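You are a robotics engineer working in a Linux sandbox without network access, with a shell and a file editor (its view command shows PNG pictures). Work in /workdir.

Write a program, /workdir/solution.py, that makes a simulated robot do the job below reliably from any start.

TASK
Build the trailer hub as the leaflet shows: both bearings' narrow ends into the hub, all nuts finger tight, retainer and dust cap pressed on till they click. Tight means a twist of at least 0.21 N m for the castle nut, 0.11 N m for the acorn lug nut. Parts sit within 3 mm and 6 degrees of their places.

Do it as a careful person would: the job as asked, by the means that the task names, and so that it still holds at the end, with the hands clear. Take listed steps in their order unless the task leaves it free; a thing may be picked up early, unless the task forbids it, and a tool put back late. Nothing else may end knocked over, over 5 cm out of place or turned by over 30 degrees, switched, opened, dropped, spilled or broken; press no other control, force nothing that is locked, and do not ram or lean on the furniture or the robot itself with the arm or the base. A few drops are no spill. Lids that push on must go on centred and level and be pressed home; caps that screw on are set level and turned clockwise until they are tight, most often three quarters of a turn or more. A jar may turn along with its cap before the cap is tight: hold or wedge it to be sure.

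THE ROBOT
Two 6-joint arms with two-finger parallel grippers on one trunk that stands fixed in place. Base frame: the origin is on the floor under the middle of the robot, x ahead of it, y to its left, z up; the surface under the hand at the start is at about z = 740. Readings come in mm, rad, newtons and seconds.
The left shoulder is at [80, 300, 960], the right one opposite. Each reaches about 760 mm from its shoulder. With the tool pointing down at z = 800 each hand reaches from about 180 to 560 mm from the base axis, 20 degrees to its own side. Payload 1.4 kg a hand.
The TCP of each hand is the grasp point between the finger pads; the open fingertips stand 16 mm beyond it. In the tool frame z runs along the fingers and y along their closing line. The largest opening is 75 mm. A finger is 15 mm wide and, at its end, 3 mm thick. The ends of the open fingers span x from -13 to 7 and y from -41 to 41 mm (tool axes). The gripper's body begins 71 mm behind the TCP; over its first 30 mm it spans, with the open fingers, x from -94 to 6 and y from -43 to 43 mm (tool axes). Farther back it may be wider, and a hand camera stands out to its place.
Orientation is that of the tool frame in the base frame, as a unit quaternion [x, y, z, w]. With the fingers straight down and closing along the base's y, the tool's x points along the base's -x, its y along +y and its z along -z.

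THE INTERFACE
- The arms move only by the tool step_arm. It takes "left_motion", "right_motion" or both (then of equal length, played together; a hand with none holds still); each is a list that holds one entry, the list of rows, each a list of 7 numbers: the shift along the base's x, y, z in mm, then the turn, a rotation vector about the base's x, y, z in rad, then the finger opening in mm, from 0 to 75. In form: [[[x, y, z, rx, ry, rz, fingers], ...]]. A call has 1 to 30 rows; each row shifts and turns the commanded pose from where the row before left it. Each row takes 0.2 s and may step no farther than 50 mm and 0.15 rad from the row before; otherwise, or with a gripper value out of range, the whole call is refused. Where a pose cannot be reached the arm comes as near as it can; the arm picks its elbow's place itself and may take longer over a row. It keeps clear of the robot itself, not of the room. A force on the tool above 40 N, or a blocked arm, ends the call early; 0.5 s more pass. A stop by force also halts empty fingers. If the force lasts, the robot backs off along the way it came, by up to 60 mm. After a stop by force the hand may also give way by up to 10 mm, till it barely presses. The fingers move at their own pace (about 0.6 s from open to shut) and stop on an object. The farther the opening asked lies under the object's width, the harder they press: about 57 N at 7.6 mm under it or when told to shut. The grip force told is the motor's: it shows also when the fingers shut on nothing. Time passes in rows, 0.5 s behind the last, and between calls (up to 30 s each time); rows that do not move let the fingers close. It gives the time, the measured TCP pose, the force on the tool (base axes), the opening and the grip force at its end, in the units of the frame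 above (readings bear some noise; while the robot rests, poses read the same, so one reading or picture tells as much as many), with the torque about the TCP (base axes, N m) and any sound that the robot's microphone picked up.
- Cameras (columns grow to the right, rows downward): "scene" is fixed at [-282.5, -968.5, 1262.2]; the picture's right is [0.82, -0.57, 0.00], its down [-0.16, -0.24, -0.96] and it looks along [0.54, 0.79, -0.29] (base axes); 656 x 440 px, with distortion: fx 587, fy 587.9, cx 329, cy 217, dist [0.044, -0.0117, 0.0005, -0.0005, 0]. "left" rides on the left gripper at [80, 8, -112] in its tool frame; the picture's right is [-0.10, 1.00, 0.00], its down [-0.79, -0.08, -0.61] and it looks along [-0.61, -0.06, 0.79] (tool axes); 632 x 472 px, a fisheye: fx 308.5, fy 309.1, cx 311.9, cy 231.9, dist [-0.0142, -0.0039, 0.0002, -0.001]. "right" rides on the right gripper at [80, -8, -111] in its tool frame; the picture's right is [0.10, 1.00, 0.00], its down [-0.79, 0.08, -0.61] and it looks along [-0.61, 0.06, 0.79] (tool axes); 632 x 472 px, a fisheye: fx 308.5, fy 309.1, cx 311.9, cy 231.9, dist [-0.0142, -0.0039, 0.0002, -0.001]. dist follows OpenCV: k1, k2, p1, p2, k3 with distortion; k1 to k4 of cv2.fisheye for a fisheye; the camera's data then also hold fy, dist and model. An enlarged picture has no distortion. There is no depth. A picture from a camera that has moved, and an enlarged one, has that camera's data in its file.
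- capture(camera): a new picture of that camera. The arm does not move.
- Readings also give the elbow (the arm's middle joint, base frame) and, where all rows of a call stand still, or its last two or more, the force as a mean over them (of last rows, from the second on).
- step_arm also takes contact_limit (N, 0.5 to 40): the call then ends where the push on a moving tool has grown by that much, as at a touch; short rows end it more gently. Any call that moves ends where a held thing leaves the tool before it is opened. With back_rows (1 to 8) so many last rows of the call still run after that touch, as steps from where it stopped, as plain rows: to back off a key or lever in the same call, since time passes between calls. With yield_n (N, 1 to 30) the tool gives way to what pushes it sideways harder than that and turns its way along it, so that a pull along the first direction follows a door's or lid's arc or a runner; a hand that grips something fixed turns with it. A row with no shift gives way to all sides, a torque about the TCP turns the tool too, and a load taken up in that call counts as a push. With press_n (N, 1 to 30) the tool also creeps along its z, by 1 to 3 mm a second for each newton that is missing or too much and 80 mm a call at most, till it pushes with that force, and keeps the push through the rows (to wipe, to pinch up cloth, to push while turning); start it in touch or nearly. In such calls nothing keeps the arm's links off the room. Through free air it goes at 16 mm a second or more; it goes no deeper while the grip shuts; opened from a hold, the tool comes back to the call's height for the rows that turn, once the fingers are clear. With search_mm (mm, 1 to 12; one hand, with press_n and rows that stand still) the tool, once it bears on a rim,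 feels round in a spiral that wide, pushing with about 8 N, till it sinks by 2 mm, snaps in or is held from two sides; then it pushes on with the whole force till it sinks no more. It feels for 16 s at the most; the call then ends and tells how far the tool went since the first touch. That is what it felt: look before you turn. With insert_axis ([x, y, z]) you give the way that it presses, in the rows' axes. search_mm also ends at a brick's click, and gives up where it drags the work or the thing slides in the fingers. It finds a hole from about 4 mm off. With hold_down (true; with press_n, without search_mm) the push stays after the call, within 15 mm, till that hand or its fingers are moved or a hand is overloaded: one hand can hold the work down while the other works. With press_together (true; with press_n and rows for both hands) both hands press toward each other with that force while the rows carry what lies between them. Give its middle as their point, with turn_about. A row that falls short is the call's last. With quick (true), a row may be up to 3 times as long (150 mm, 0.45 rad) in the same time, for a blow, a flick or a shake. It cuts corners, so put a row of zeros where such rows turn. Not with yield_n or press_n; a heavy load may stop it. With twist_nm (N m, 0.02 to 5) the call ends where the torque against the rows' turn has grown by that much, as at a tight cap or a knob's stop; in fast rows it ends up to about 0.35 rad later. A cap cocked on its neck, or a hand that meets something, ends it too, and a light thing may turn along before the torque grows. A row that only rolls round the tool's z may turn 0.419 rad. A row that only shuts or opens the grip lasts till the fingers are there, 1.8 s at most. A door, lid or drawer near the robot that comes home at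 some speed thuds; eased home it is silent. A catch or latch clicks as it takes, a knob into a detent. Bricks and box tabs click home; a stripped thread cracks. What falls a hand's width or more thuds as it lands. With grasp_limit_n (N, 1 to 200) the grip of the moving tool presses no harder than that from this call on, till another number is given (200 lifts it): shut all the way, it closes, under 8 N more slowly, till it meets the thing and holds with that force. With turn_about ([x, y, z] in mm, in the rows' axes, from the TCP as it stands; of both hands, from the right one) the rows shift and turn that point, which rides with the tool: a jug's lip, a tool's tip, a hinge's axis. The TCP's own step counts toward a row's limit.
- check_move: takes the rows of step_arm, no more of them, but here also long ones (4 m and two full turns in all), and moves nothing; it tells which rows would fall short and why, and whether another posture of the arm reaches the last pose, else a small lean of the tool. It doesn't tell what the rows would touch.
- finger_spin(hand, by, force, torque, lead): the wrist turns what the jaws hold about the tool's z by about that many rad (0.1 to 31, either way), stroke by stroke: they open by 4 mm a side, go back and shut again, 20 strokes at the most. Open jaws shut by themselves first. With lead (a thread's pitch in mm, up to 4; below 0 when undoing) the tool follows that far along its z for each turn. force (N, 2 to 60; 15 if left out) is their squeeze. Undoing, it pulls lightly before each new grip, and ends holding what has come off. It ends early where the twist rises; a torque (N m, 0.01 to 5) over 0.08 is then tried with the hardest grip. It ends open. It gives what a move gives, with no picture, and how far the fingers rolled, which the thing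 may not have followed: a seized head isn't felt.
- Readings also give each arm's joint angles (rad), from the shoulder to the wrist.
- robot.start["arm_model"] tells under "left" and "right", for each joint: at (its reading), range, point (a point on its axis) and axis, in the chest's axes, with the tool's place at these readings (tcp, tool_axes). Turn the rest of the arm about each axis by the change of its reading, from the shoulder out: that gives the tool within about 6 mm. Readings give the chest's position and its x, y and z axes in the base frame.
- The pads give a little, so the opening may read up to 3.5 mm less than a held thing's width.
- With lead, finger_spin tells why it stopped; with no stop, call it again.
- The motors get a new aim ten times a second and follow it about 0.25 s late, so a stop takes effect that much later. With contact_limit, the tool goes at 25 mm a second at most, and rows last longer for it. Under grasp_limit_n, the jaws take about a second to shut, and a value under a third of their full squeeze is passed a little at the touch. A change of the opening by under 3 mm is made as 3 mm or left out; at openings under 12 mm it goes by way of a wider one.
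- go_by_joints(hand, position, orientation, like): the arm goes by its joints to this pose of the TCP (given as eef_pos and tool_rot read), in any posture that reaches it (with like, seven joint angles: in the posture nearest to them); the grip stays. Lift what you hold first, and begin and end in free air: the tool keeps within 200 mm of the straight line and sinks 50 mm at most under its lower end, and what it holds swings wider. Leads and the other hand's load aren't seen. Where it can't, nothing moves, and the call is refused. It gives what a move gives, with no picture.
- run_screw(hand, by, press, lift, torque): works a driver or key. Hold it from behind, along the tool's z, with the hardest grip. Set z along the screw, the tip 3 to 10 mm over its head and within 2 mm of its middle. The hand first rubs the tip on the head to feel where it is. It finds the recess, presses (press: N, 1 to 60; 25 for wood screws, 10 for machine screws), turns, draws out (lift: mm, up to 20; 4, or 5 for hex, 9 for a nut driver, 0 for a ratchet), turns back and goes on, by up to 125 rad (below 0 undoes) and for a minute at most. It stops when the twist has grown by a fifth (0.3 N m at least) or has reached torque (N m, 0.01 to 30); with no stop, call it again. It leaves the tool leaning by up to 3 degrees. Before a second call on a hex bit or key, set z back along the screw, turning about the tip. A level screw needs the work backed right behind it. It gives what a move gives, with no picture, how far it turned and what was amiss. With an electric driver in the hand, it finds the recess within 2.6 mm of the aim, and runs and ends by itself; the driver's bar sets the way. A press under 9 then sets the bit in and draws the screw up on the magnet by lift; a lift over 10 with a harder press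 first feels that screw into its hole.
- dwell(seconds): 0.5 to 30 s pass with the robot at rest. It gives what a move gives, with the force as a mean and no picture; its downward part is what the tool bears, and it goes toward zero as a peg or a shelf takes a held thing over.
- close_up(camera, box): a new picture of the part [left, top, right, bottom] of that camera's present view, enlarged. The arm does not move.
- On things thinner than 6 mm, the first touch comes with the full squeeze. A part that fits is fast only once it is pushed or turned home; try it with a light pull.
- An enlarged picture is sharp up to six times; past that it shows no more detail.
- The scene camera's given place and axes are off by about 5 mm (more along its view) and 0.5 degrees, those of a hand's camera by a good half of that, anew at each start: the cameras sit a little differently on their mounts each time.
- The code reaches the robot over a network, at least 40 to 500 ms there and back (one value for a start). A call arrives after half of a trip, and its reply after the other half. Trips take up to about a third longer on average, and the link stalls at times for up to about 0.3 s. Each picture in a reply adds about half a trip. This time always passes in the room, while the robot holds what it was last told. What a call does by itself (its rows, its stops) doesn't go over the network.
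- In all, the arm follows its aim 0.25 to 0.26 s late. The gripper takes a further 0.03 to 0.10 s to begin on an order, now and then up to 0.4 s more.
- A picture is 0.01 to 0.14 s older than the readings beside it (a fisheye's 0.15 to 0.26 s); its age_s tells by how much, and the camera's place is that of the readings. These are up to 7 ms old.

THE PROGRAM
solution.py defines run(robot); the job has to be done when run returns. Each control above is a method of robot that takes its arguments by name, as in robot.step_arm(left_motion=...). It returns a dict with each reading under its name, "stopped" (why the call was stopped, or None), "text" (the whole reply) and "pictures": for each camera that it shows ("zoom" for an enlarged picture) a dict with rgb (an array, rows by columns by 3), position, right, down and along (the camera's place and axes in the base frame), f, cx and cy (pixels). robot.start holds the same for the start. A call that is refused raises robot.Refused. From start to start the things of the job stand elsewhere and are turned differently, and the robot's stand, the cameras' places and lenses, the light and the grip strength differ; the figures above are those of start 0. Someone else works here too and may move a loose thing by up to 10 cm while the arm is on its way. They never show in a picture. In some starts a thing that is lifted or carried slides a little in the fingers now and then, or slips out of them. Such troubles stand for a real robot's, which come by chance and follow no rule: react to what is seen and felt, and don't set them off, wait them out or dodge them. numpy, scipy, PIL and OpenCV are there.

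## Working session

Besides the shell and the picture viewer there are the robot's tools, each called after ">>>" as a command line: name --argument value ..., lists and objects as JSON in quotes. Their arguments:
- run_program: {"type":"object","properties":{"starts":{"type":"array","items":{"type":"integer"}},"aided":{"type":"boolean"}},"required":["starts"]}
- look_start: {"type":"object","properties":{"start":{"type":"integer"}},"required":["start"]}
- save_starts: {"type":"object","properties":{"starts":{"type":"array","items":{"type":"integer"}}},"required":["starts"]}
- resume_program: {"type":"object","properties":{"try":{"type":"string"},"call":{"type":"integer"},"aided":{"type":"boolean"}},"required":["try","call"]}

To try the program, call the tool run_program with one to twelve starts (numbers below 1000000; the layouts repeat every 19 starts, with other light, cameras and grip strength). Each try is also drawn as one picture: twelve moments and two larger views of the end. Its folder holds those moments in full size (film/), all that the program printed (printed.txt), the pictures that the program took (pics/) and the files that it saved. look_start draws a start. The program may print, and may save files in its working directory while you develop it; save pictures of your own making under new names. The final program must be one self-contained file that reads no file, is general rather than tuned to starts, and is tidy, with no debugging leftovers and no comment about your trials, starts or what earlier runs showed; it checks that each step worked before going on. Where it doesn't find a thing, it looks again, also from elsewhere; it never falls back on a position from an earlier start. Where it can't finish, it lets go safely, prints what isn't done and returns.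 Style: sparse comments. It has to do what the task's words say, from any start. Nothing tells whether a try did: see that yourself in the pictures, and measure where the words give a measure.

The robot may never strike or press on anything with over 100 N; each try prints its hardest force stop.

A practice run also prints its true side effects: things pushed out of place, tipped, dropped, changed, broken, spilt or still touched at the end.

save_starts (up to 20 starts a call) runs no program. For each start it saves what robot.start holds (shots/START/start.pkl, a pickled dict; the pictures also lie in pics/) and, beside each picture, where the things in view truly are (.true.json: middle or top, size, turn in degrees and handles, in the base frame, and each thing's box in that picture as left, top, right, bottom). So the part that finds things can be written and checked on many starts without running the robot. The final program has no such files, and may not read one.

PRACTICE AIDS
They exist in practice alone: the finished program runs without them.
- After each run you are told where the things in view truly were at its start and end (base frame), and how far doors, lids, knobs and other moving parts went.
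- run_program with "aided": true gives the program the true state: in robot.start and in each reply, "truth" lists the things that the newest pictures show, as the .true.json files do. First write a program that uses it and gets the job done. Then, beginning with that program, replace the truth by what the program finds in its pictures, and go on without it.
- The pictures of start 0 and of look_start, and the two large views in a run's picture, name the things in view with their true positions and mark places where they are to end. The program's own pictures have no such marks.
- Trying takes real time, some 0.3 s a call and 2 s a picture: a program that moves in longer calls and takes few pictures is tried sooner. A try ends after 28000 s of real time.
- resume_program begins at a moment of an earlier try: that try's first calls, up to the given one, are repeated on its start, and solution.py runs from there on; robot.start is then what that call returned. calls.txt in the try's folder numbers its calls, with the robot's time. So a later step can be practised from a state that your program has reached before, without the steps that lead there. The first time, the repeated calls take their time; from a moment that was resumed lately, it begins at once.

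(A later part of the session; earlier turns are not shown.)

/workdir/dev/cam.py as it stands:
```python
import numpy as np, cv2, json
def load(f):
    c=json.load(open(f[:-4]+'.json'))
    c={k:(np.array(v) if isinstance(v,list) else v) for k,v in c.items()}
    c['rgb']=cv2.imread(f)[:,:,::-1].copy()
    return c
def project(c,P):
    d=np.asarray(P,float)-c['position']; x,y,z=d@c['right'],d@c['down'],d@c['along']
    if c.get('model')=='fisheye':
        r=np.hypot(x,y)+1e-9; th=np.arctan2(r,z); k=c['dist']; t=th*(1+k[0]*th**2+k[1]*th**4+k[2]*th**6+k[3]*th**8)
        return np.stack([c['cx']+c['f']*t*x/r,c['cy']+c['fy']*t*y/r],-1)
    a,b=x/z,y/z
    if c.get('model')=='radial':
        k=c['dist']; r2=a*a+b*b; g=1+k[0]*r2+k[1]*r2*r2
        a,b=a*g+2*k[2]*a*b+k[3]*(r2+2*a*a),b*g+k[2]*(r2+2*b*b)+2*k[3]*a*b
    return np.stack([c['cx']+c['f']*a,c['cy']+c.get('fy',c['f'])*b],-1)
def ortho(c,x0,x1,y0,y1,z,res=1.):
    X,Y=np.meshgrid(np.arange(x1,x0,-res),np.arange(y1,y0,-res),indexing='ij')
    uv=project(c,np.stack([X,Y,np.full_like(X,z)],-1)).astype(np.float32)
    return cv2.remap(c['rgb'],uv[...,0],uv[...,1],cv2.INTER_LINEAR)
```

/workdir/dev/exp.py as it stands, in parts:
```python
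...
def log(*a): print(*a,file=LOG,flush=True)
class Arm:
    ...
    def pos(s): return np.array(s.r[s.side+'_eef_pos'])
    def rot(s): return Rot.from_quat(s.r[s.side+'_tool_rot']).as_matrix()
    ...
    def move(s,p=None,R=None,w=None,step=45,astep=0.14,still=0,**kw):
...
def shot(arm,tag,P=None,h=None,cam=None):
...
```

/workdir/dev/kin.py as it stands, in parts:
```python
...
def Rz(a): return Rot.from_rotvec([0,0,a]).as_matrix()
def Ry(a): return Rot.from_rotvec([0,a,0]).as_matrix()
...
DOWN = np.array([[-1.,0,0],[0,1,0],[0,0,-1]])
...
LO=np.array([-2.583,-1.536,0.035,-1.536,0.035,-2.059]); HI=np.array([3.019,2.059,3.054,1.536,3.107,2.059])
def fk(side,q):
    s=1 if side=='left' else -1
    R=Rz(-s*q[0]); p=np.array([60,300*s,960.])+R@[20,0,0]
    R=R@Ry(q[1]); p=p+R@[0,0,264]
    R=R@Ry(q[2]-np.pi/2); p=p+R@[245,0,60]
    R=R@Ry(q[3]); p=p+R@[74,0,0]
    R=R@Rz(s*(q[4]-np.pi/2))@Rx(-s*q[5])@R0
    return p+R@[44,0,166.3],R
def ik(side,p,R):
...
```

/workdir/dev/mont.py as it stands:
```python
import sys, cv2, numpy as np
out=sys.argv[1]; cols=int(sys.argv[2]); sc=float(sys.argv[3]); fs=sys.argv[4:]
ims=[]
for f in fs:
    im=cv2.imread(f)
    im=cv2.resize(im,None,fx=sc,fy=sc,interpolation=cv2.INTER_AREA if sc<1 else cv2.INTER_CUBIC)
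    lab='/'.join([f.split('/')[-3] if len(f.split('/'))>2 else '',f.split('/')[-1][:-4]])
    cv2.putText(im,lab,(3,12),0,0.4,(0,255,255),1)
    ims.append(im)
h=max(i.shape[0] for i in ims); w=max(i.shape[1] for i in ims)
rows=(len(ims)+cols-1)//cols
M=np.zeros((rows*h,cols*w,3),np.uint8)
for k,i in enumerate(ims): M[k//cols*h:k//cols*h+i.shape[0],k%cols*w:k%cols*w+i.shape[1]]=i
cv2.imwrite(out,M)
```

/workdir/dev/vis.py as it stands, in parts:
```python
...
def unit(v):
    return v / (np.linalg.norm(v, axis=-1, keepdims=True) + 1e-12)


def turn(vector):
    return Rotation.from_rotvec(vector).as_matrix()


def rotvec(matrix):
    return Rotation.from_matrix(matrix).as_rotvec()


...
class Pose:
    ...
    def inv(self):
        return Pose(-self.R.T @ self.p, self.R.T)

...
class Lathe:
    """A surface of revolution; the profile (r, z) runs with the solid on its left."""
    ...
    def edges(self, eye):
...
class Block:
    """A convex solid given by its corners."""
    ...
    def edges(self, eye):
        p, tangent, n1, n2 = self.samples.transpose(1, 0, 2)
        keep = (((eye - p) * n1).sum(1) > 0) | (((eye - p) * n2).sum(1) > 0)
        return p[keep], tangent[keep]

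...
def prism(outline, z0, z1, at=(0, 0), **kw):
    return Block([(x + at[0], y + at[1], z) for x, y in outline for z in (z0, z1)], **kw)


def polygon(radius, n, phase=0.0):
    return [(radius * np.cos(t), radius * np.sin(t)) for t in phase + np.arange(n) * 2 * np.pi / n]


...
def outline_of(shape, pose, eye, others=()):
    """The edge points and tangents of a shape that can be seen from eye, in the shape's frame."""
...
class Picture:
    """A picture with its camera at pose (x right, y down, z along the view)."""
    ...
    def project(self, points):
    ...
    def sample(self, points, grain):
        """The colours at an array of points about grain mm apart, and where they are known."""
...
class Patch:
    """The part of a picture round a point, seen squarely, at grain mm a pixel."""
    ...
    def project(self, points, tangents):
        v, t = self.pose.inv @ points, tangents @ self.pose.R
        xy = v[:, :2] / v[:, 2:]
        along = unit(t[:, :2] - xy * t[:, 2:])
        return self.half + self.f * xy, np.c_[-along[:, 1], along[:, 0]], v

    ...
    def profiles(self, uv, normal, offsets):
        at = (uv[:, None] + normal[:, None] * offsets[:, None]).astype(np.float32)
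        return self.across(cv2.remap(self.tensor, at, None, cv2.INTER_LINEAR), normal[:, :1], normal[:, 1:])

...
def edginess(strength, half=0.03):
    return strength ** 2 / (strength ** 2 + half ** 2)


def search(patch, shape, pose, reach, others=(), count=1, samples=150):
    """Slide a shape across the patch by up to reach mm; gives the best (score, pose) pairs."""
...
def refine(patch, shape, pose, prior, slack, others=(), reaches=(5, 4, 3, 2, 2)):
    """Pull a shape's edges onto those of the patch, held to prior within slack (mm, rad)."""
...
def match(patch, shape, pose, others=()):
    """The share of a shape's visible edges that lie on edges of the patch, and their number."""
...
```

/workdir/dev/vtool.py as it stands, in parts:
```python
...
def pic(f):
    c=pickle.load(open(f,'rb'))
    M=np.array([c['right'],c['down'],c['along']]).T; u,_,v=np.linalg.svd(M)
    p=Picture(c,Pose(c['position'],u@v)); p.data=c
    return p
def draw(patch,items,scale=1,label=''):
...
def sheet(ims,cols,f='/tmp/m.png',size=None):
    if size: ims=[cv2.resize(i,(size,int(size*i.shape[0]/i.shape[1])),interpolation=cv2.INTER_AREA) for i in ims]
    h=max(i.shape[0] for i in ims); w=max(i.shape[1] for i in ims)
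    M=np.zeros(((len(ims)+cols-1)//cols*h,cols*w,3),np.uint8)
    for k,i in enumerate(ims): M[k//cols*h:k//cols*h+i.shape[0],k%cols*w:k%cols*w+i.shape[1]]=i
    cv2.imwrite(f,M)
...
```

View /tmp/m.png

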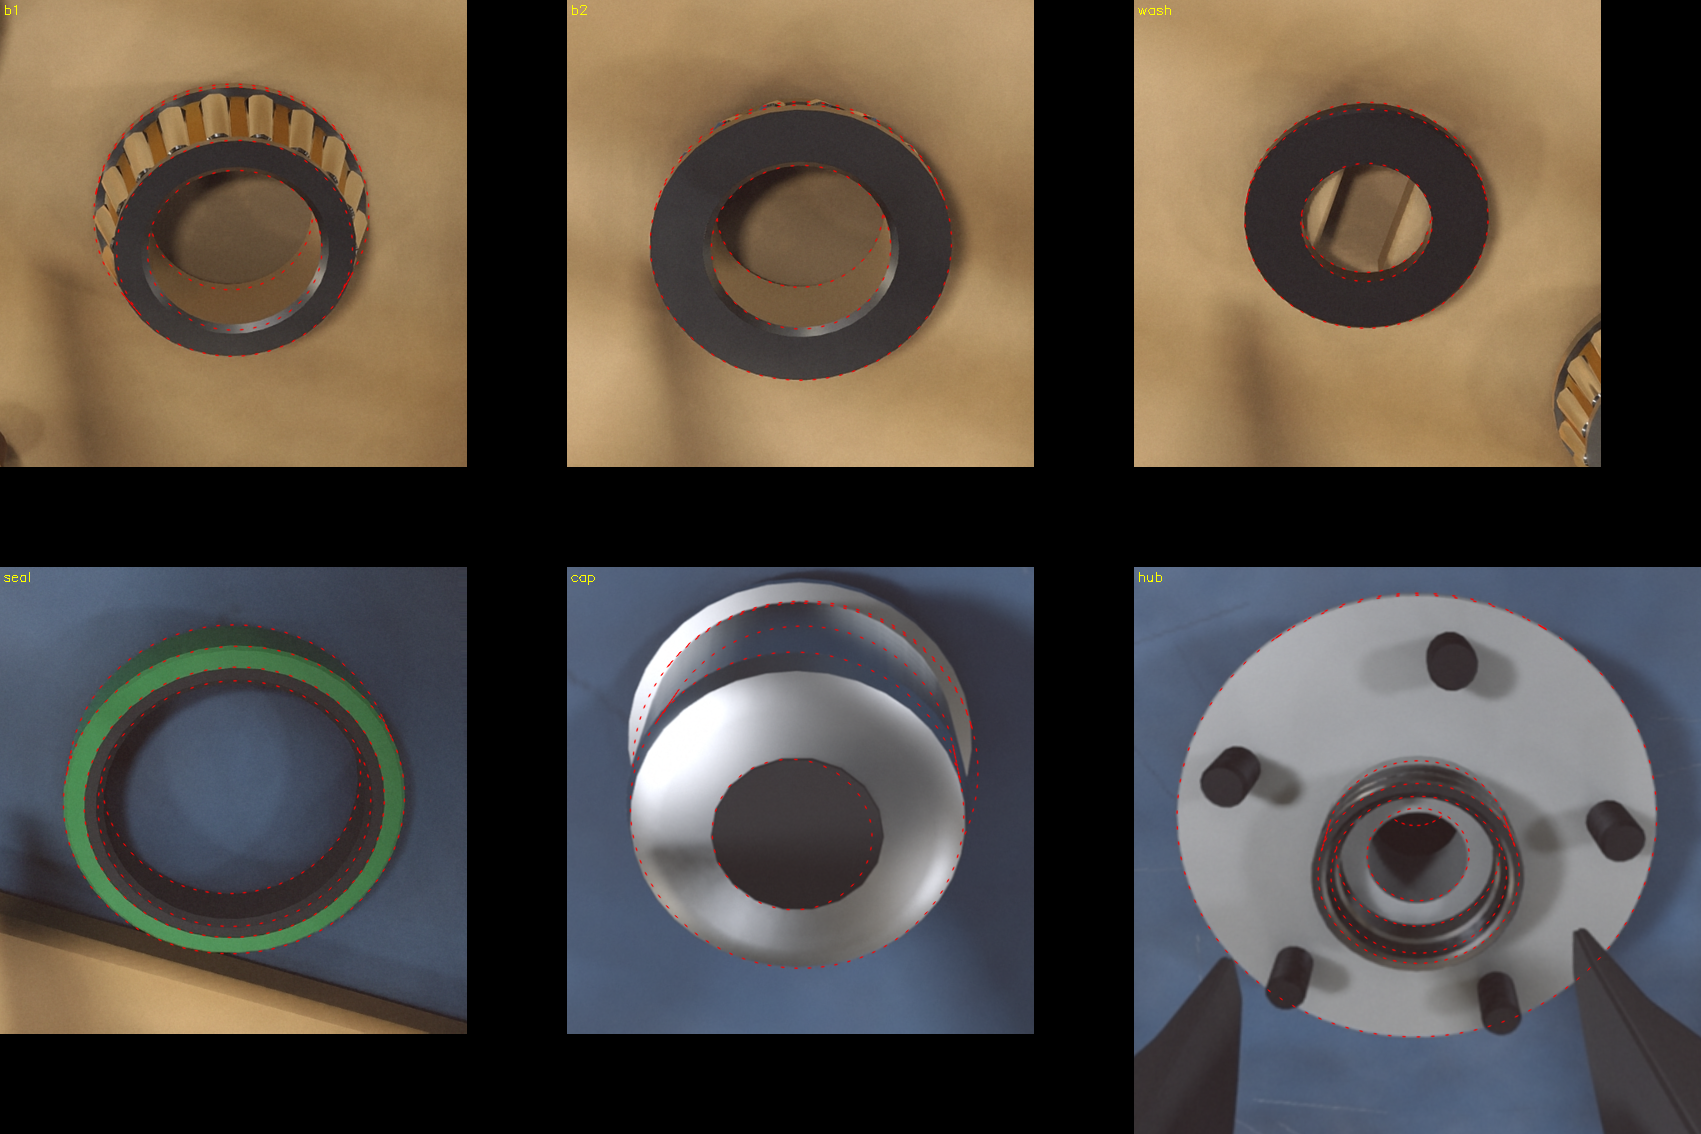

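```bash
cd /workdir; cat >> dev/exp.py <<'E'
def lookpose(side,P,dist,elev,az=None,off=25):
    """camera at dist from P, elev deg from vertical; P seen off deg from tool z"""
    s=1 if side=='left' else -1
    P=np.array(P,float)
    if az is None: az=np.arctan2(P[1]-300*s,P[0]-60)
    R=Rz(az)@Ry(-np.radians(elev-off))@DOWN
    d=Rz(az)@[np.sin(np.radians(elev)),0,-np.cos(np.radians(elev))]
    return P-dist*d-R@[80,8*s,-111],R
def ok(side,p,R):
    q=ik(side,np.array(p,float),R)
    return q is not None and (q>LO+.03).all() and (q<HI-.03).all()
def view(A,tag,P,dist,elev,rad,off=25,az=None,wide=False):
    p,R=lookpose(A.side,P,dist,elev,az,off)
    if not ok(A.side,p,R) or p[2]<790: log('skip',tag,dist,elev,p); return
    if np.linalg.norm((p-A.p)[:2])>70 and min(p[2],A.p[2])<930:
        if A.p[2]<930: A.move([A.p[0],A.p[1],930])
        A.move([p[0],p[1],max(930,p[2])],R)
    A.move(p,R,still=2)
    if wide or not hasattr(A,'cam'): shot(A,tag+'w')
    s=1 if A.side=='left' else -1
    if not hasattr(A,'mount'):
        c=A.cam; A.mount=(A.rot().T@(c['position']-A.pos()),[A.rot().T@c[k] for k in ('right','down','along')])
    A.cam=dict(A.cam,position=A.pos()+A.rot()@A.mount[0],**{k:A.rot()@v for k,v in zip(('right','down','along'),A.mount[1])})
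    c=shot(A,tag,P,max(50,308*(rad/dist+0.07)))
E
cat > solution.py <<'E'
import sys; sys.path.insert(0,'/workdir/dev')
from exp import *
def run(robot):
    L=Arm(robot,'left'); R=Arm(robot,'right')
    T=robot.start['truth']
    tr={t['name']:np.array(t['centre']) for t in T}
    first=abs(robot.start['left_eef_pos'][0]-397.6)<5
    if first:
        L.move([400,300,940])
        for n,P,rad in (('castle',[396,245,748],20),('ret',[336,168,747],22),('cap',[359,431,758],32),('lug',[335,65,750],20),('hub',[520,395,777],75)):
            big=rad>50
            view(L,n,P,230 if big else 190,8,rad,off=8)
            view(L,n,P,240 if big else 170,35,rad,off=25)
            view(L,n,P,260 if big else 220,55,rad,off=40)
            if big: view(L,n,P,280,70,rad,off=45); view(L,'hubc',[520,395,805],160,15,30,off=15); view(L,'hubc',[520,395,805],160,35,30,off=25)
        view(L,'castle',[396,245,748],270,62,20,off=50,az=-1.0)
        view(L,'lug',[428,178,750],200,40,20,off=30,az=-0.2)
        L.move([380,350,950],DOWN)
        R.move([400,-250,900])
        for n,P,rad in (('b2',[428,-222,757],24),('wash',[514,-218,759],22)):
            view(R,n,P,190,8,rad,off=8); view(R,n,P,170,35,rad); view(R,n,P,230,55,rad,off=40)
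    else:
        L.move([305,298,950])
        S=np.array([395,240,740.])
        view(L,'seal',[244,370,745],190,8,27,off=8); view(L,'seal',[244,370,745],190,35,27,off=30)
        L.move([330,280,950],DOWN)
        rng=np.random.default_rng(0); k=0
        while k<22:
            az=rng.uniform(-1.7,1.7); elev=rng.uniform(12,65); off=rng.uniform(12,28)
            p,Rm=lookpose('left',S+[0,0,70],rng.uniform(240,310),elev,az,off)
            if not ok('left',p,Rm) or p[2]<915: continue
            k+=1
            L.move(p,Rm,still=2)
            if k==1: shot(L,'standw'); c=L.cam; L.mount=(L.rot().T@(c['position']-L.pos()),[L.rot().T@c[k] for k in ('right','down','along')])
            L.cam=dict(L.cam,position=L.pos()+L.rot()@L.mount[0],**{k:L.rot()@v for k,v in zip(('right','down','along'),L.mount[1])})
            shot(L,'stand',S+[0,0,60],125)
            if k%4==0:
                for sg in (1,-1):
                    q=ik('left',p,Rm)+sg*0.06*np.array([1,-1,1,-1,1,1])
                    L.move(*fk('left',q)); L.move(p,Rm,still=2); shot(L,'standb',S+[0,0,60],125)
        L.move([350,300,950],DOWN)
        view(R,'b1',[337,-32,757],190,8,24,off=8); view(R,'b1',[337,-32,757],170,35,24); view(R,'b1',[337,-32,757],230,55,24,off=40)
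E
```

```text
(no output)
```

>>> run_program --starts '[1,2]' --aided true

```text
start 1: the program ran to its end; ended at 83 s after 66 calls; force stops 0; side effects: none; picture: runs/007_start1/film.png
truly, at the start (base frame, mm): hub grease seal middle [620.0, -264.0, 751.0], turned -6.0 degrees; tapered hub bearing middle [619.0, 162.0, 747.0], turned -76.0 degrees; alloy wheel hub middle [520.0, 395.0, 777.0], turned 10.0 degrees; tapered hub bearing middle [428.0, -222.0, 757.0], turned -80.0 degrees; spindle washer middle [514.0, -218.0, 759.0], turned -80.0 degrees; castle nut middle [396.0, 245.0, 748.0], turned -160.0 degrees; nut retainer middle [336.0, 168.0, 747.0], turned -77.0 degrees; hub dust cap middle [359.0, 431.0, 758.0], turned -142.0 degrees; acorn lug nut middle [609.0, 16.0, 750.0], turned -82.0 degrees; acorn lug nut middle [299.0, -101.0, 750.0], turned -171.0 degrees; acorn lug nut middle [428.0, 178.0, 750.0], turned 2.0 degrees; acorn lug nut middle [335.0, 65.0, 750.0], turned 42.0 degrees; acorn lug nut middle [649.0, -147.0, 750.0], turned 145.0 degrees; hub parts board middle [490.0, -136.0, 749.0], turned -80.0 degrees; leaflet middle [787.0, 252.0, 873.0], turned -89.0 degrees
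truly, at the end (base frame, mm): hub grease seal middle [620.0, -264.0, 751.0], turned -6.0 degrees; tapered hub bearing middle [619.0, 162.0, 747.0], turned -76.0 degrees; alloy wheel hub middle [520.0, 395.0, 777.0], turned 10.0 degrees; tapered hub bearing middle [428.0, -222.0, 757.0], turned -80.0 degrees; spindle washer middle [514.0, -218.0, 759.0], turned -80.0 degrees; castle nut middle [396.0, 245.0, 748.0], turned -160.0 degrees; nut retainer middle [336.0, 168.0, 747.0], turned -77.0 degrees; hub dust cap middle [359.0, 431.0, 758.0], turned -142.0 degrees; acorn lug nut middle [609.0, 16.0, 750.0], turned -82.0 degrees; acorn lug nut middle [299.0, -101.0, 750.0], turned -171.0 degrees; acorn lug nut middle [428.0, 178.0, 750.0], turned 2.0 degrees; acorn lug nut middle [335.0, 65.0, 750.0], turned 42.0 degrees; acorn lug nut middle [649.0, -147.0, 750.0], turned 145.0 degrees; hub parts board middle [490.0, -136.0, 749.0], turned -80.0 degrees; leaflet middle [787.0, 252.0, 873.0], turned -89.0 degrees

start 2: the program ran to its end; ended at 118 s after 97 calls; force stops 0; side effects: none; picture: runs/007_start2/film.png
truly, at the start (base frame, mm): hub grease seal middle [244.0, 370.0, 745.0], turned -85.0 degrees; tapered hub bearing middle [337.0, -32.0, 757.0], turned -138.0 degrees; alloy wheel hub middle [392.0, 498.0, 777.0], turned 173.0 degrees; tapered hub bearing middle [266.0, -113.0, 757.0], turned -94.0 degrees; spindle washer middle [350.0, -130.0, 759.0], turned -94.0 degrees; castle nut middle [294.0, 305.0, 748.0], turned 57.0 degrees; nut retainer middle [568.0, -88.0, 747.0], turned 147.0 degrees; hub dust cap middle [252.0, 497.0, 758.0], turned 118.0 degrees; acorn lug nut middle [307.0, 225.0, 750.0], turned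 170.0 degrees; acorn lug nut middle [437.0, -206.0, 750.0], turned 149.0 degrees; acorn lug nut middle [486.0, -3.0, 750.0], turned -9.0 degrees; acorn lug nut middle [235.0, 125.0, 750.0], turned -42.0 degrees; acorn lug nut middle [533.0, 172.0, 750.0], turned 120.0 degrees; hub parts board middle [347.0, -44.0, 749.0], turned -94.0 degrees; leaflet middle [707.0, 279.0, 873.0], turned -93.0 degrees
truly, at the end (base frame, mm): hub grease seal middle [244.0, 370.0, 745.0], turned -85.0 degrees; tapered hub bearing middle [337.0, -32.0, 757.0], turned -138.0 degrees; alloy wheel hub middle [392.0, 498.0, 777.0], turned 173.0 degrees; tapered hub bearing middle [266.0, -113.0, 757.0], turned -94.0 degrees; spindle washer middle [350.0, -130.0, 759.0], turned -94.0 degrees; castle nut middle [294.0, 305.0, 748.0], turned 57.0 degrees; nut retainer middle [568.0, -88.0, 747.0], turned 147.0 degrees; hub dust cap middle [252.0, 497.0, 758.0], turned 118.0 degrees; acorn lug nut middle [307.0, 225.0, 750.0], turned 170.0 degrees; acorn lug nut middle [437.0, -206.0, 750.0], turned 149.0 degrees; acorn lug nut middle [486.0, -3.0, 750.0], turned -9.0 degrees; acorn lug nut middle [235.0, 125.0, 750.0], turned -42.0 degrees; acorn lug nut middle [533.0, 172.0, 750.0], turned 120.0 degrees; hub parts board middle [347.0, -44.0, 749.0], turned -94.0 degrees; leaflet middle [707.0, 279.0, 873.0], turned -93.0 degrees
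```

```bash
cd /workdir; for d in runs/007*; do echo $d; grep -v None $d/log.txt; ls $d/*.pkl | xargs -n1 basename | tr '\n' ' '; done; python3 dev/mont.py /tmp/m.png 7 0.44 $(ls runs/007_start1/s*.png | grep -v 'w.png')
```

```text
runs/007_start1
skip castle 220 55 [321.47 249.09 787.67]
skip ret 220 55 [265.6  192.8  786.67]
skip lug 220 55 [273.39 107.13 789.67]
skip hub 230 8 [568.62 396.87 893.76]
skip hubc 160 15 [559.41 394.97 848.55]
skip castle 270 62 [315.21 356.01 782.82]
skip wash 190 8 [ 565.28 -200.61  836.15]
s000_castlew.pkl s001_castle.pkl s002_castle.pkl s003_ret.pkl s004_ret.pkl s005_cap.pkl s006_cap.pkl s007_cap.pkl s008_lug.pkl s009_lug.pkl s010_hub.pkl s011_hub.pkl s012_hub.pkl s013_hubc.pkl s014_lug.pkl s015_b2w.pkl s016_b2.pkl s017_b2.pkl s018_b2.pkl s019_wash.pkl s020_wash.pkl runs/007_start2
s000_sealw.pkl s001_seal.pkl s002_seal.pkl s003_standw.pkl s004_stand.pkl s005_stand.pkl s006_stand.pkl s007_stand.pkl s008_standb.pkl s009_standb.pkl s010_stand.pkl s011_stand.pkl s012_stand.pkl s013_stand.pkl s014_standb.pkl s015_standb.pkl s016_stand.pkl s017_stand.pkl s018_stand.pkl s019_stand.pkl s020_standb.pkl s021_standb.pkl s022_stand.pkl s023_stand.pkl s024_stand.pkl s025_stand.pkl s026_standb.pkl s027_standb.pkl s028_stand.pkl s029_stand.pkl s030_stand.pkl s031_stand.pkl s032_standb.pkl s033_standb.pkl s034_stand.pkl s035_stand.pkl s036_b1w.pkl s037_b1.pkl s038_b1.pkl s039_b1.pkl 
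```

View /tmp/m.png

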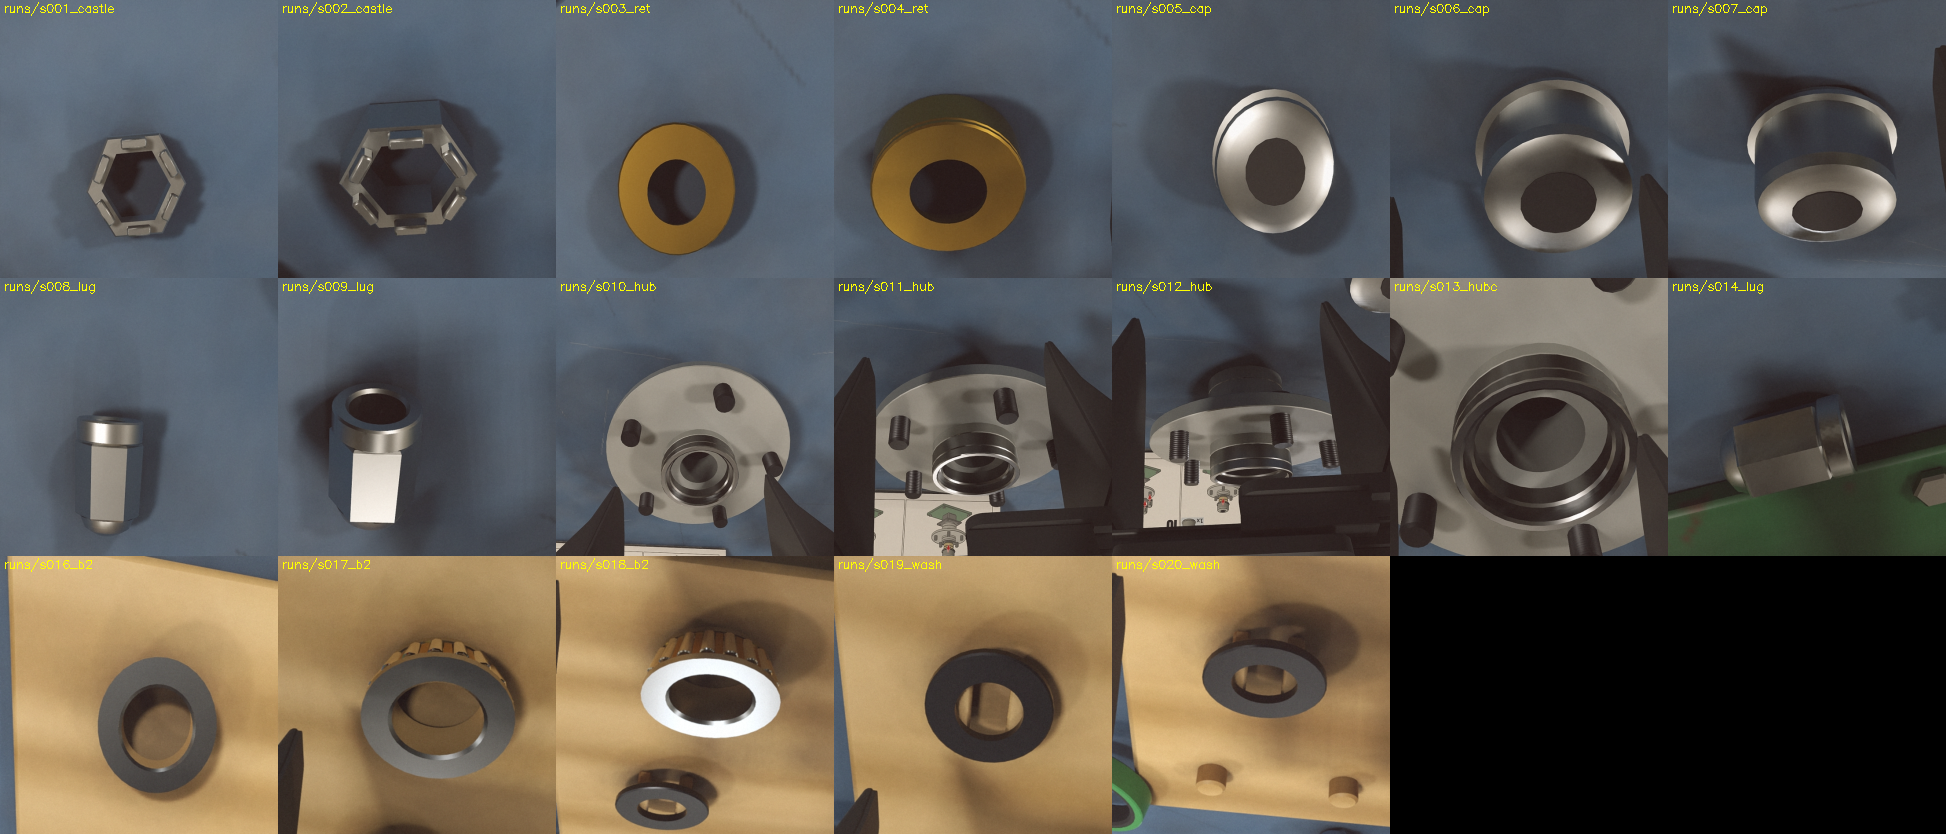

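```bash
cd /workdir; cat >> dev/vtool.py <<'E'
from scipy.spatial import cKDTree
def bundle(make,par,views,free,rounds=(6,4,3,2,2,1.5,1.5),slack=(10,0.06),sig=1.0):
    """views: list of dict(patch,pose,prior,others)"""
    par=dict(par); p0=dict(par); nv=len(views); nf=len(free)
    for reach in rounds:
        sh=make(**par); shs=[make(**{**par,k:par[k]+0.02}) for k in free]
        N=nf+6*nv; rec=[]
        for i,V in enumerate(views):
            pa,pose=V['patch'],V['pose']; eye=pose.inv@pa.pose.p
            P,T=outline_of(sh,pose,pa.pose.p,V.get('others',()))
            uv,normal,v=pa.project(pose@P,T@pose.R.T)
            offsets=np.arange(-reach-1,reach+1.1,0.5); g=pa.profiles(uv,normal,offsets)
            left,mid,right=g[:,:-2],g[:,1:-1],g[:,2:]
            shift=offsets[1:-1]+0.25*(left-right)/np.minimum(left-2*mid+right,-1e-9)
            worth=edginess(mid)*((mid>left)&(mid>=right)); shift=np.where(worth>0,shift,99)
            push=pa.f/v[:,2:]*np.c_[normal,-(normal*v[:,:2]).sum(1)/v[:,2]]@pa.pose.R.T
            J=np.zeros((len(P),N)); J[:,nf+6*i:nf+6*i+6]=np.c_[push,np.cross(P@pose.R.T,push)]
            for k,s2 in enumerate(shs):
                P2=np.vstack([q.edges(eye)[0] for q in s2]); d,j=cKDTree(P2).query(P)
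                J[:,k]=np.where(d<0.1,(((P2[j]-P)@pose.R.T)*push).sum(1)/0.02,0)
            rec.append((J,worth,shift))
        stiff=np.r_[np.full(nf,1/sig**2),np.tile(np.repeat(1/np.array(slack)**2,3),nv)]
        off=np.concatenate([[par[k]-p0[k] for k in free]]+[np.r_[V['pose'].p-V['prior'].p,rotvec(V['pose'].R@V['prior'].R.T)] for V in views])
        step=np.zeros(N)
        for width in (0.7*reach,0.5*reach,0.4*reach):
            H=np.diag(stiff); b=-stiff*off
            for J,worth,shift in rec:
                w=worth*np.exp(-0.5*((shift-(J@step)[:,None])/width)**2); w/=(w.sum(1,keepdims=True)+.15)*(2*width)**2
                H=H+J.T*w.sum(1)@J; b=b+J.T@(w*shift).sum(1)
            step=np.linalg.solve(H,b)
        for k,n in enumerate(free): par[n]+=step[k]
        for i,V in enumerate(views):
            s=step[nf+6*i:nf+6*i+6]; V['pose']=Pose(V['pose'].p+s[:3],turn(s[3:])@V['pose'].R)
    return par
def setup(files,sh,p0,cz,half,grain,yaws=(0,),slack=(10,0.05)):
    views=[]
    for f in files:
        q=p0
        if isinstance(f,tuple): f,q=f
        P=pic(f); c=q@[0,0,cz]
        pa=Patch(P,c,half+25,max(0.6,half/70))
        best=max((search(pa,sh,Pose(q.p,q.R@turn(y*Z)),22)[0] for y in yaws),key=lambda a:a[0])[1]
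        q=Pose(q.p,best.R)
        p=refine(pa,sh,best,q,slack)
        pa=Patch(P,p@[0,0,cz],half,grain*2); p=refine(pa,sh,p,q,slack)
        views.append(dict(patch=pa,pose=p,prior=q,pic=P,cz=cz,half=half,grain=grain,f=f))
    return views
def finer(views):
    for V in views: V['patch']=Patch(V['pic'],V['pose']@[0,0,V['cz']],V['half'],V['grain'])
def report(name,make,par,views,free,**kw):
    par=bundle(make,par,views,free,**kw); finer(views); par=bundle(make,par,views,free,rounds=(4,3,2,2,1.5,1.5),**kw)
    print(name,', '.join(f'{k}={v:.2f}' for k,v in par.items()))
    sh=make(**par); ims=[]
    for V in views:
        print('    %.2f'%match(V['patch'],sh,V['pose'])[0],V['pose'].p-V['prior'].p,np.degrees(rotvec(V['pose'].R@V['prior'].R.T)))
        ims.append(draw(V['patch'],[(sh,V['pose'])],1,name))
    return par,ims
E
cat > /tmp/a.py <<'E'
import sys; sys.path.insert(0,'/workdir/dev')
from vtool import *
A='/workdir/runs/006_start0/'; B='/workdir/runs/007_start1/'; C='/workdir/runs/007_start2/'
FL=turn(np.pi*X); IM=[]
def go(name,make,par,files,p0,cz,half,grain,fixed,yaws=(0,),**kw):
    v=setup(files,make(**par),p0,cz,half,grain,yaws)
    par,ims=report(name,make,par,v,[k for k in par if k not in fixed],**kw); IM.extend(ims[:4] if len(ims)<5 else ims[1:5]); return v
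def bearing(R=21.5,h=14,rb=13,c=.9,rt=17.8,tf=1.2): return [Lathe([(rb+c,0),(R,0),(R,tf),(R-2,tf),(rt-.5,h-1.01),(rt,h-1),(rt,h),(rb+c,h),(rb,h-c),(rb,c),(rb+c,0)],faint=(3,4,5))]
go('bearing',bearing,dict(R=21.5,h=14,rb=13,c=.9,rt=17.8,tf=1.2),[C+'s037_b1.pkl',C+'s038_b1.pkl',C+'s039_b1.pkl',(A+'s029_b1.pkl',Pose([454,-177,750]))]+[(B+f's0{k}_b2.pkl',Pose([428,-222,764],FL)) for k in (17,18,16)],Pose([337,-32,750]),7,28,.13,['R'])
def cap(R=27.5,z0=4,z1=5,r=24.5,z2=29,r3=23,z3=32,r4=18,z4=34.7,rp=11.5,h=36): return [Lathe([(r,0),(r,z0),(R,z0),(R,z1),(r,z1),(r,z2),(r3,z3),(r4,z4),(rp,h),(0,h)],faint=(7,))]
go('cap',cap,dict(R=27.5,z0=0.1,z1=1.5,r=24.5,z2=28,r3=23,z3=32,r4=18,z4=34.7,rp=11.5,h=36),[B+f's00{k}_cap.pkl' for k in (5,6,7)]+[(A+'s010_cap.pkl',Pose([280,187,740]))],Pose([359,431,740]),18,36,.17,['R','h'],sig=2)
def ret(R=20,h=14,ri=10,c=.5,zg=12): return [Lathe([(R,0),(R,zg),(R,h-c),(R-c,h),(ri,h),(ri,h-1.5),(R-1,h-1.5)],faint=(5,6))]
go('ret',ret,dict(R=20,h=14,ri=10,c=.5,zg=12),[B+f's00{k}_ret.pkl' for k in (3,4)],Pose([336,168,740]),7,28,.13,['R'])
def wash(R=18.5,h=3,ri=9.9): return [Lathe([(ri,0),(R,0),(R,h),(ri,h),(ri,0)])]
go('wash',wash,dict(R=18.5,h=3,ri=9.9),[B+f's0{k}_wash.pkl' for k in (19,20)],Pose([514,-218,758]),2,28,.13,['R'])
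def seal(R=25,h=10,c=.4,r1=22,r2=20.3,ri=19.3,z=9): return [Lathe([(r2,0),(R,0),(R,h-c),(R-c,h),(r1,h),(r2,h),(ri,z),(ri,h-z),(r2,0)])]
go('seal',seal,dict(R=25,h=10,c=.4,r1=22,r2=20.3,ri=19.3,z=9),[C+'s001_seal.pkl',C+'s002_seal.pkl',(A+'s037_seal.pkl',Pose([276,-129,740]))],Pose([244,370,740]),5,30,.14,['R'])
def castle(R=16.5,h=12,ri=11.5,H=16,t0=11.2,t1=13.6,w=4.6):
    o=[prism(polygon(R,6),0,h),prism(polygon(ri,6),h-.2,h,solid=False)]
    for k in range(6):
        Rm=turn((k+.5)*np.pi/3*Z); o.append(Block([Rm@[x,y,z] for x in (t0,t1) for y in (-w,w) for z in (h,H)]))
    return o
go('castle',castle,dict(R=16.5,h=12,ri=11.5,H=16,t0=11.2,t1=13.6,w=4.6),[B+f's00{k}_castle.pkl' for k in (1,2)],Pose([396,245,740]),8,24,.11,['R'],yaws=np.radians(np.arange(0,60,6)))
sheet(IM,5,size=390)
E
python3 /tmp/a.py
```

```text
bearing R=21.50, h=14.78, rb=12.92, c=1.04, rt=18.04, tf=2.09
    0.75 [-8.23 12.83 -2.98] [ 3.15 -0.02 -0.01]
    0.71 [-3.4   9.73  1.02] [ 3.77  0.12 -0.  ]
    0.72 [-0.25  8.38  3.79] [ 3.94  0.75 -0.  ]
    0.78 [-2.36  1.3   2.69] [-1.72 -1.53 -0.  ]
    0.79 [ 6.41  6.3  -8.88] [0.42 1.71 0.  ]
    0.75 [  7.44   5.76 -11.59] [0.43 1.99 0.  ]
    0.86 [ 1.92  6.82 -7.89] [ 0.23  1.85 -0.  ]
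cap R=27.50, z0=4.00, z1=5.24, r=24.48, z2=29.70, r3=23.32, z3=33.74, r4=18.00, z4=34.70, rp=11.86, h=36.00
    0.87 [ 7.28 10.59 -3.82] [ 0.85 -3.31  0.  ]
    0.59 [6.07 9.21 1.92] [ 1.07 -3.44 -0.  ]
    0.62 [5.55 6.92 7.11] [ 1.14 -3.07 -0.  ]
    0.79 [-1.8   1.91  0.09] [-0.07  0.14 -0.  ]
ret R=20.00, h=15.02, ri=9.95, c=0.31, zg=11.89
    0.56 [ 5.22 -9.88 -7.24] [-3.51 -3.78  0.04]
    0.69 [  4.88 -10.14  -2.93] [-2.39 -2.2   0.01]
wash R=18.50, h=2.94, ri=10.04
    0.76 [ 4.75  3.81 -8.47] [ 0.05  3.14 -0.  ]
    0.83 [  7.83   3.73 -12.47] [ 0.47  2.56 -0.  ]
seal R=25.00, h=9.34, c=0.01, r1=21.94, r2=20.27, ri=19.24, z=8.42
    0.80 [-3.91 -2.82  7.04] [0.81 1.74 0.02]
    0.77 [2.03 0.61 3.26] [ 1.3   0.33 -0.  ]
    0.40 [0.37 4.11 0.6 ] [-5.95 -3.3  -0.01]
castle R=16.50, h=12.61, ri=11.70, H=16.38, t0=11.47, t1=13.84, w=3.91
    0.60 [  8.91  -2.4  -11.96] [ 2.04 -2.85  1.21]
    0.60 [ 7.57 -4.94 -3.13] [-2.69 -1.75 -0.34]
```

View /tmp/m.png

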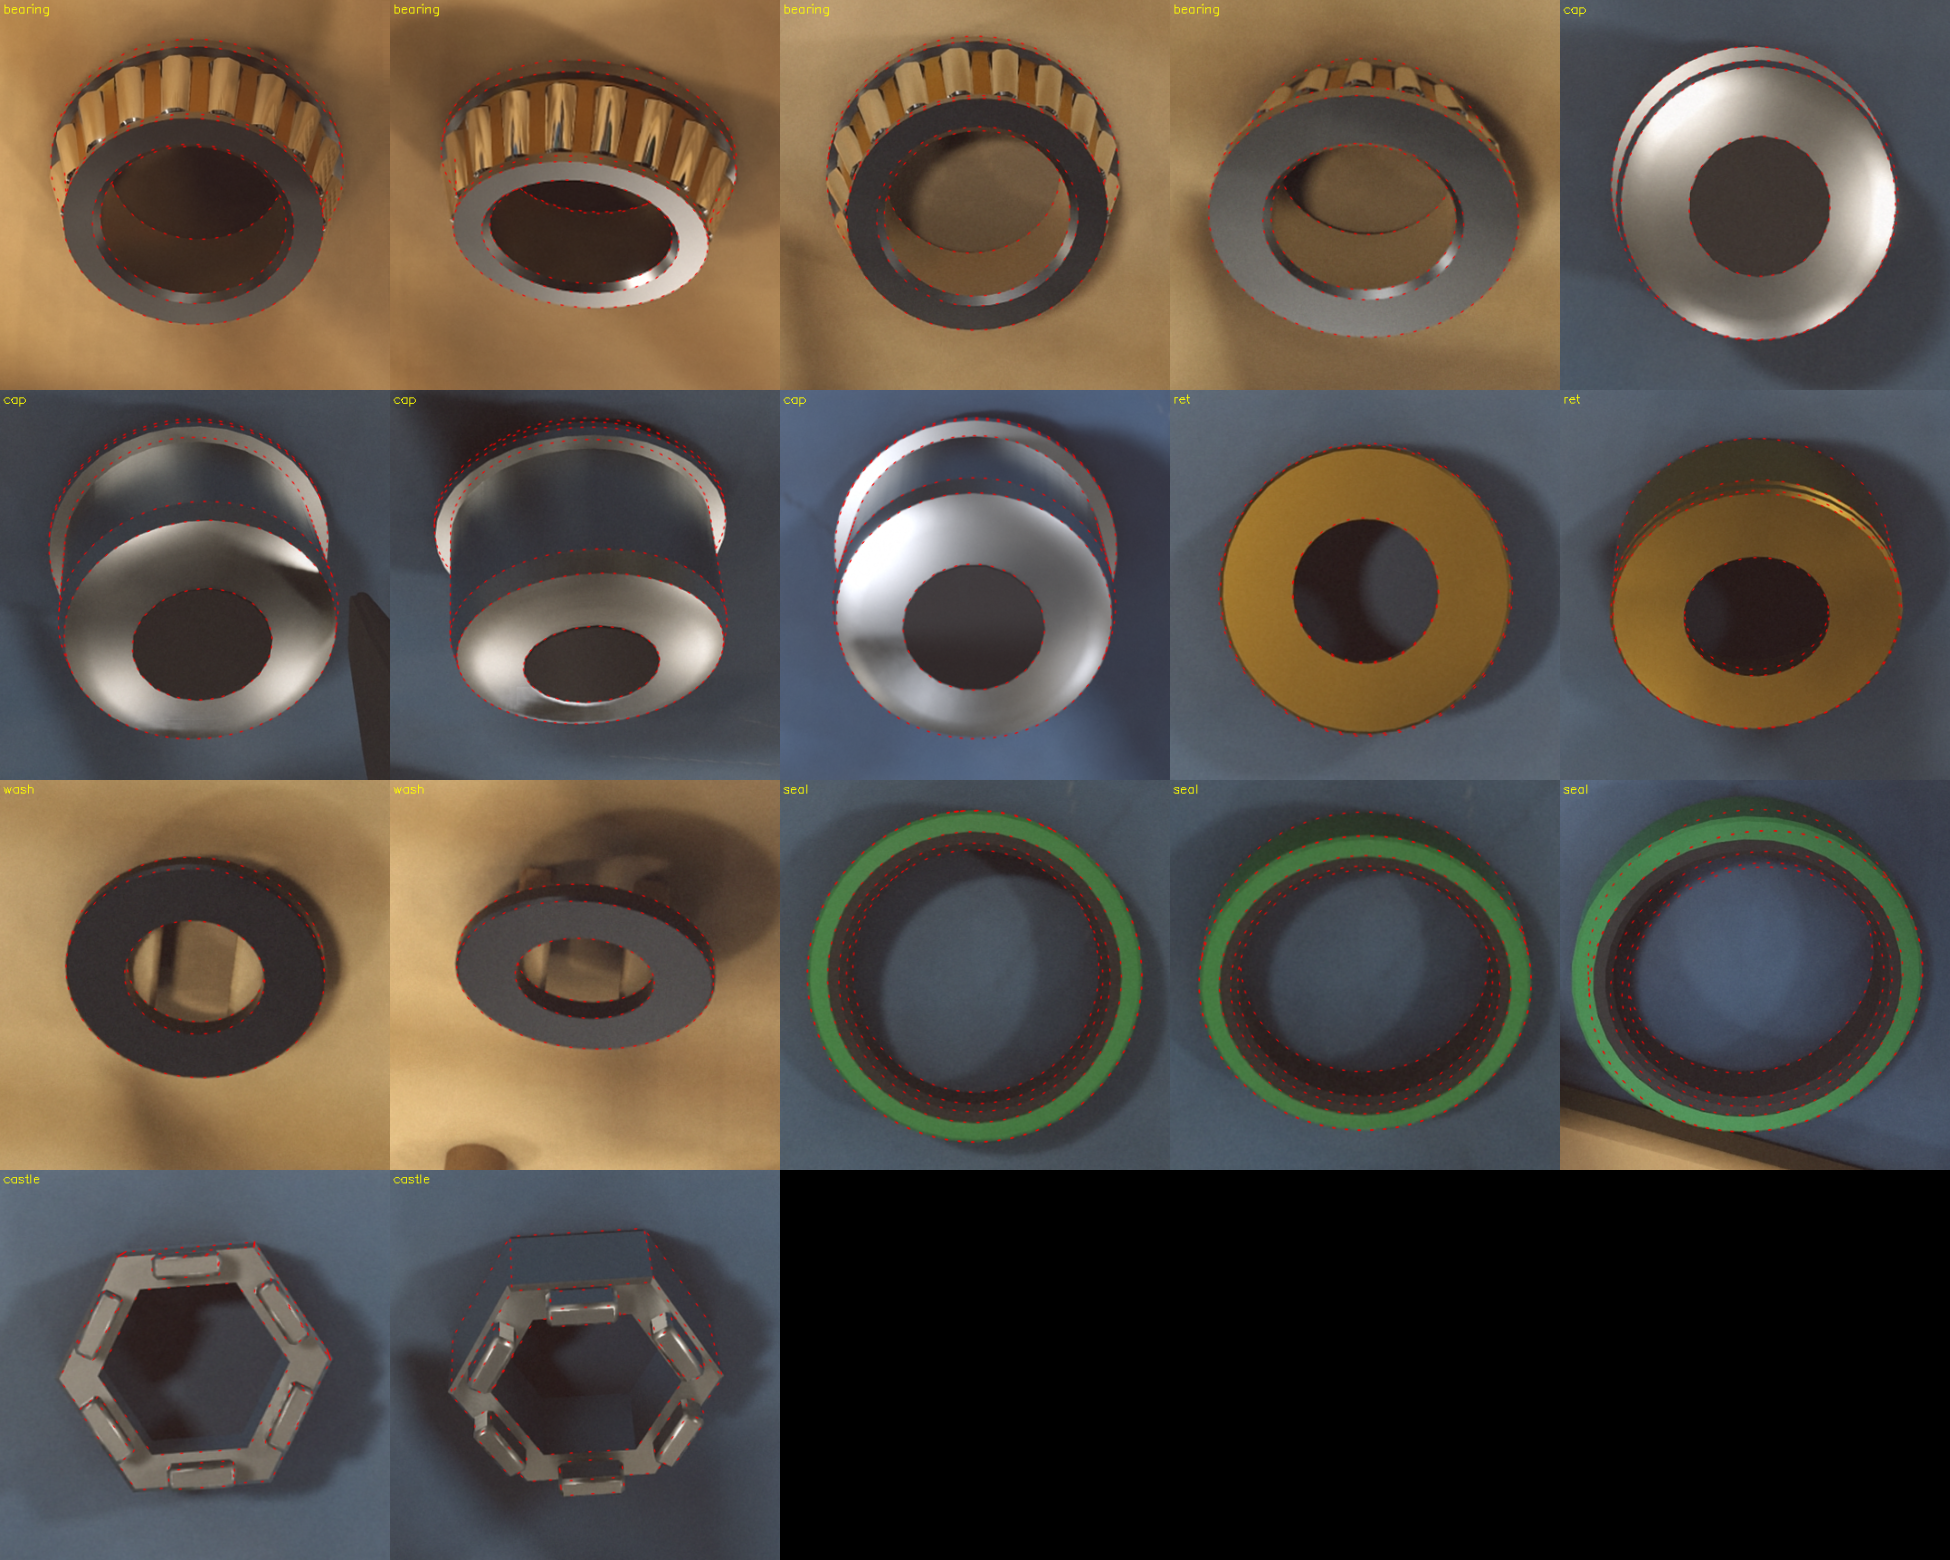

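```bash
cd /workdir; cat > /tmp/a.py <<'E'
import sys; sys.path.insert(0,'/workdir/dev')
from vtool import *
def side(f,base,half,z0,z1,res):
    P=pic(f) if isinstance(f,str) else f
    d=unit((np.array(base)-P.pose.p)*[1,1,0]); s=np.cross(d,Z)
    u,v=np.meshgrid(np.arange(-half,half,res),np.arange(z1,z0,-res))
    im=P.sample(np.array(base)+u[...,None]*s+v[...,None]*Z,res)[0][:,:,::-1].copy()
    im=(255*(im/255.)**.7).astype(np.uint8)
    for z in range(int(z0//10*10),int(z1),10): y=int((z1-z)/res); cv2.line(im,(0,y),(im.shape[1],y),(0,200,200),1); cv2.putText(im,str(z),(0,y),0,.4,(0,255,255))
    for x in range(-int(half//10*10),int(half),10): xx=int((x+half)/res); cv2.line(im,(xx,0),(xx,12),(0,200,200),1); cv2.putText(im,str(x),(xx-8,24),0,.3,(0,255,255))
    return im
from cam import load
def sc(f):
    c=load(f); M=np.array([c['right'],c['down'],c['along']]).T
    return Picture(c,Pose(c['position'],M))
ims=[side(sc('/workdir/runs/004_start0/pics/025_zoom.png'),[445,95,740],70,-10,160,.25),side(sc('/workdir/runs/004_start0/pics/027_zoom.png'),[389,363,740],75,-20,100,.25),side('/workdir/runs/007_start1/s012_hub.pkl',[520,395,740],75,-20,100,.25)]
sheet(ims,3)
E
python3 /tmp/a.py
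```

```text
(no output)
```

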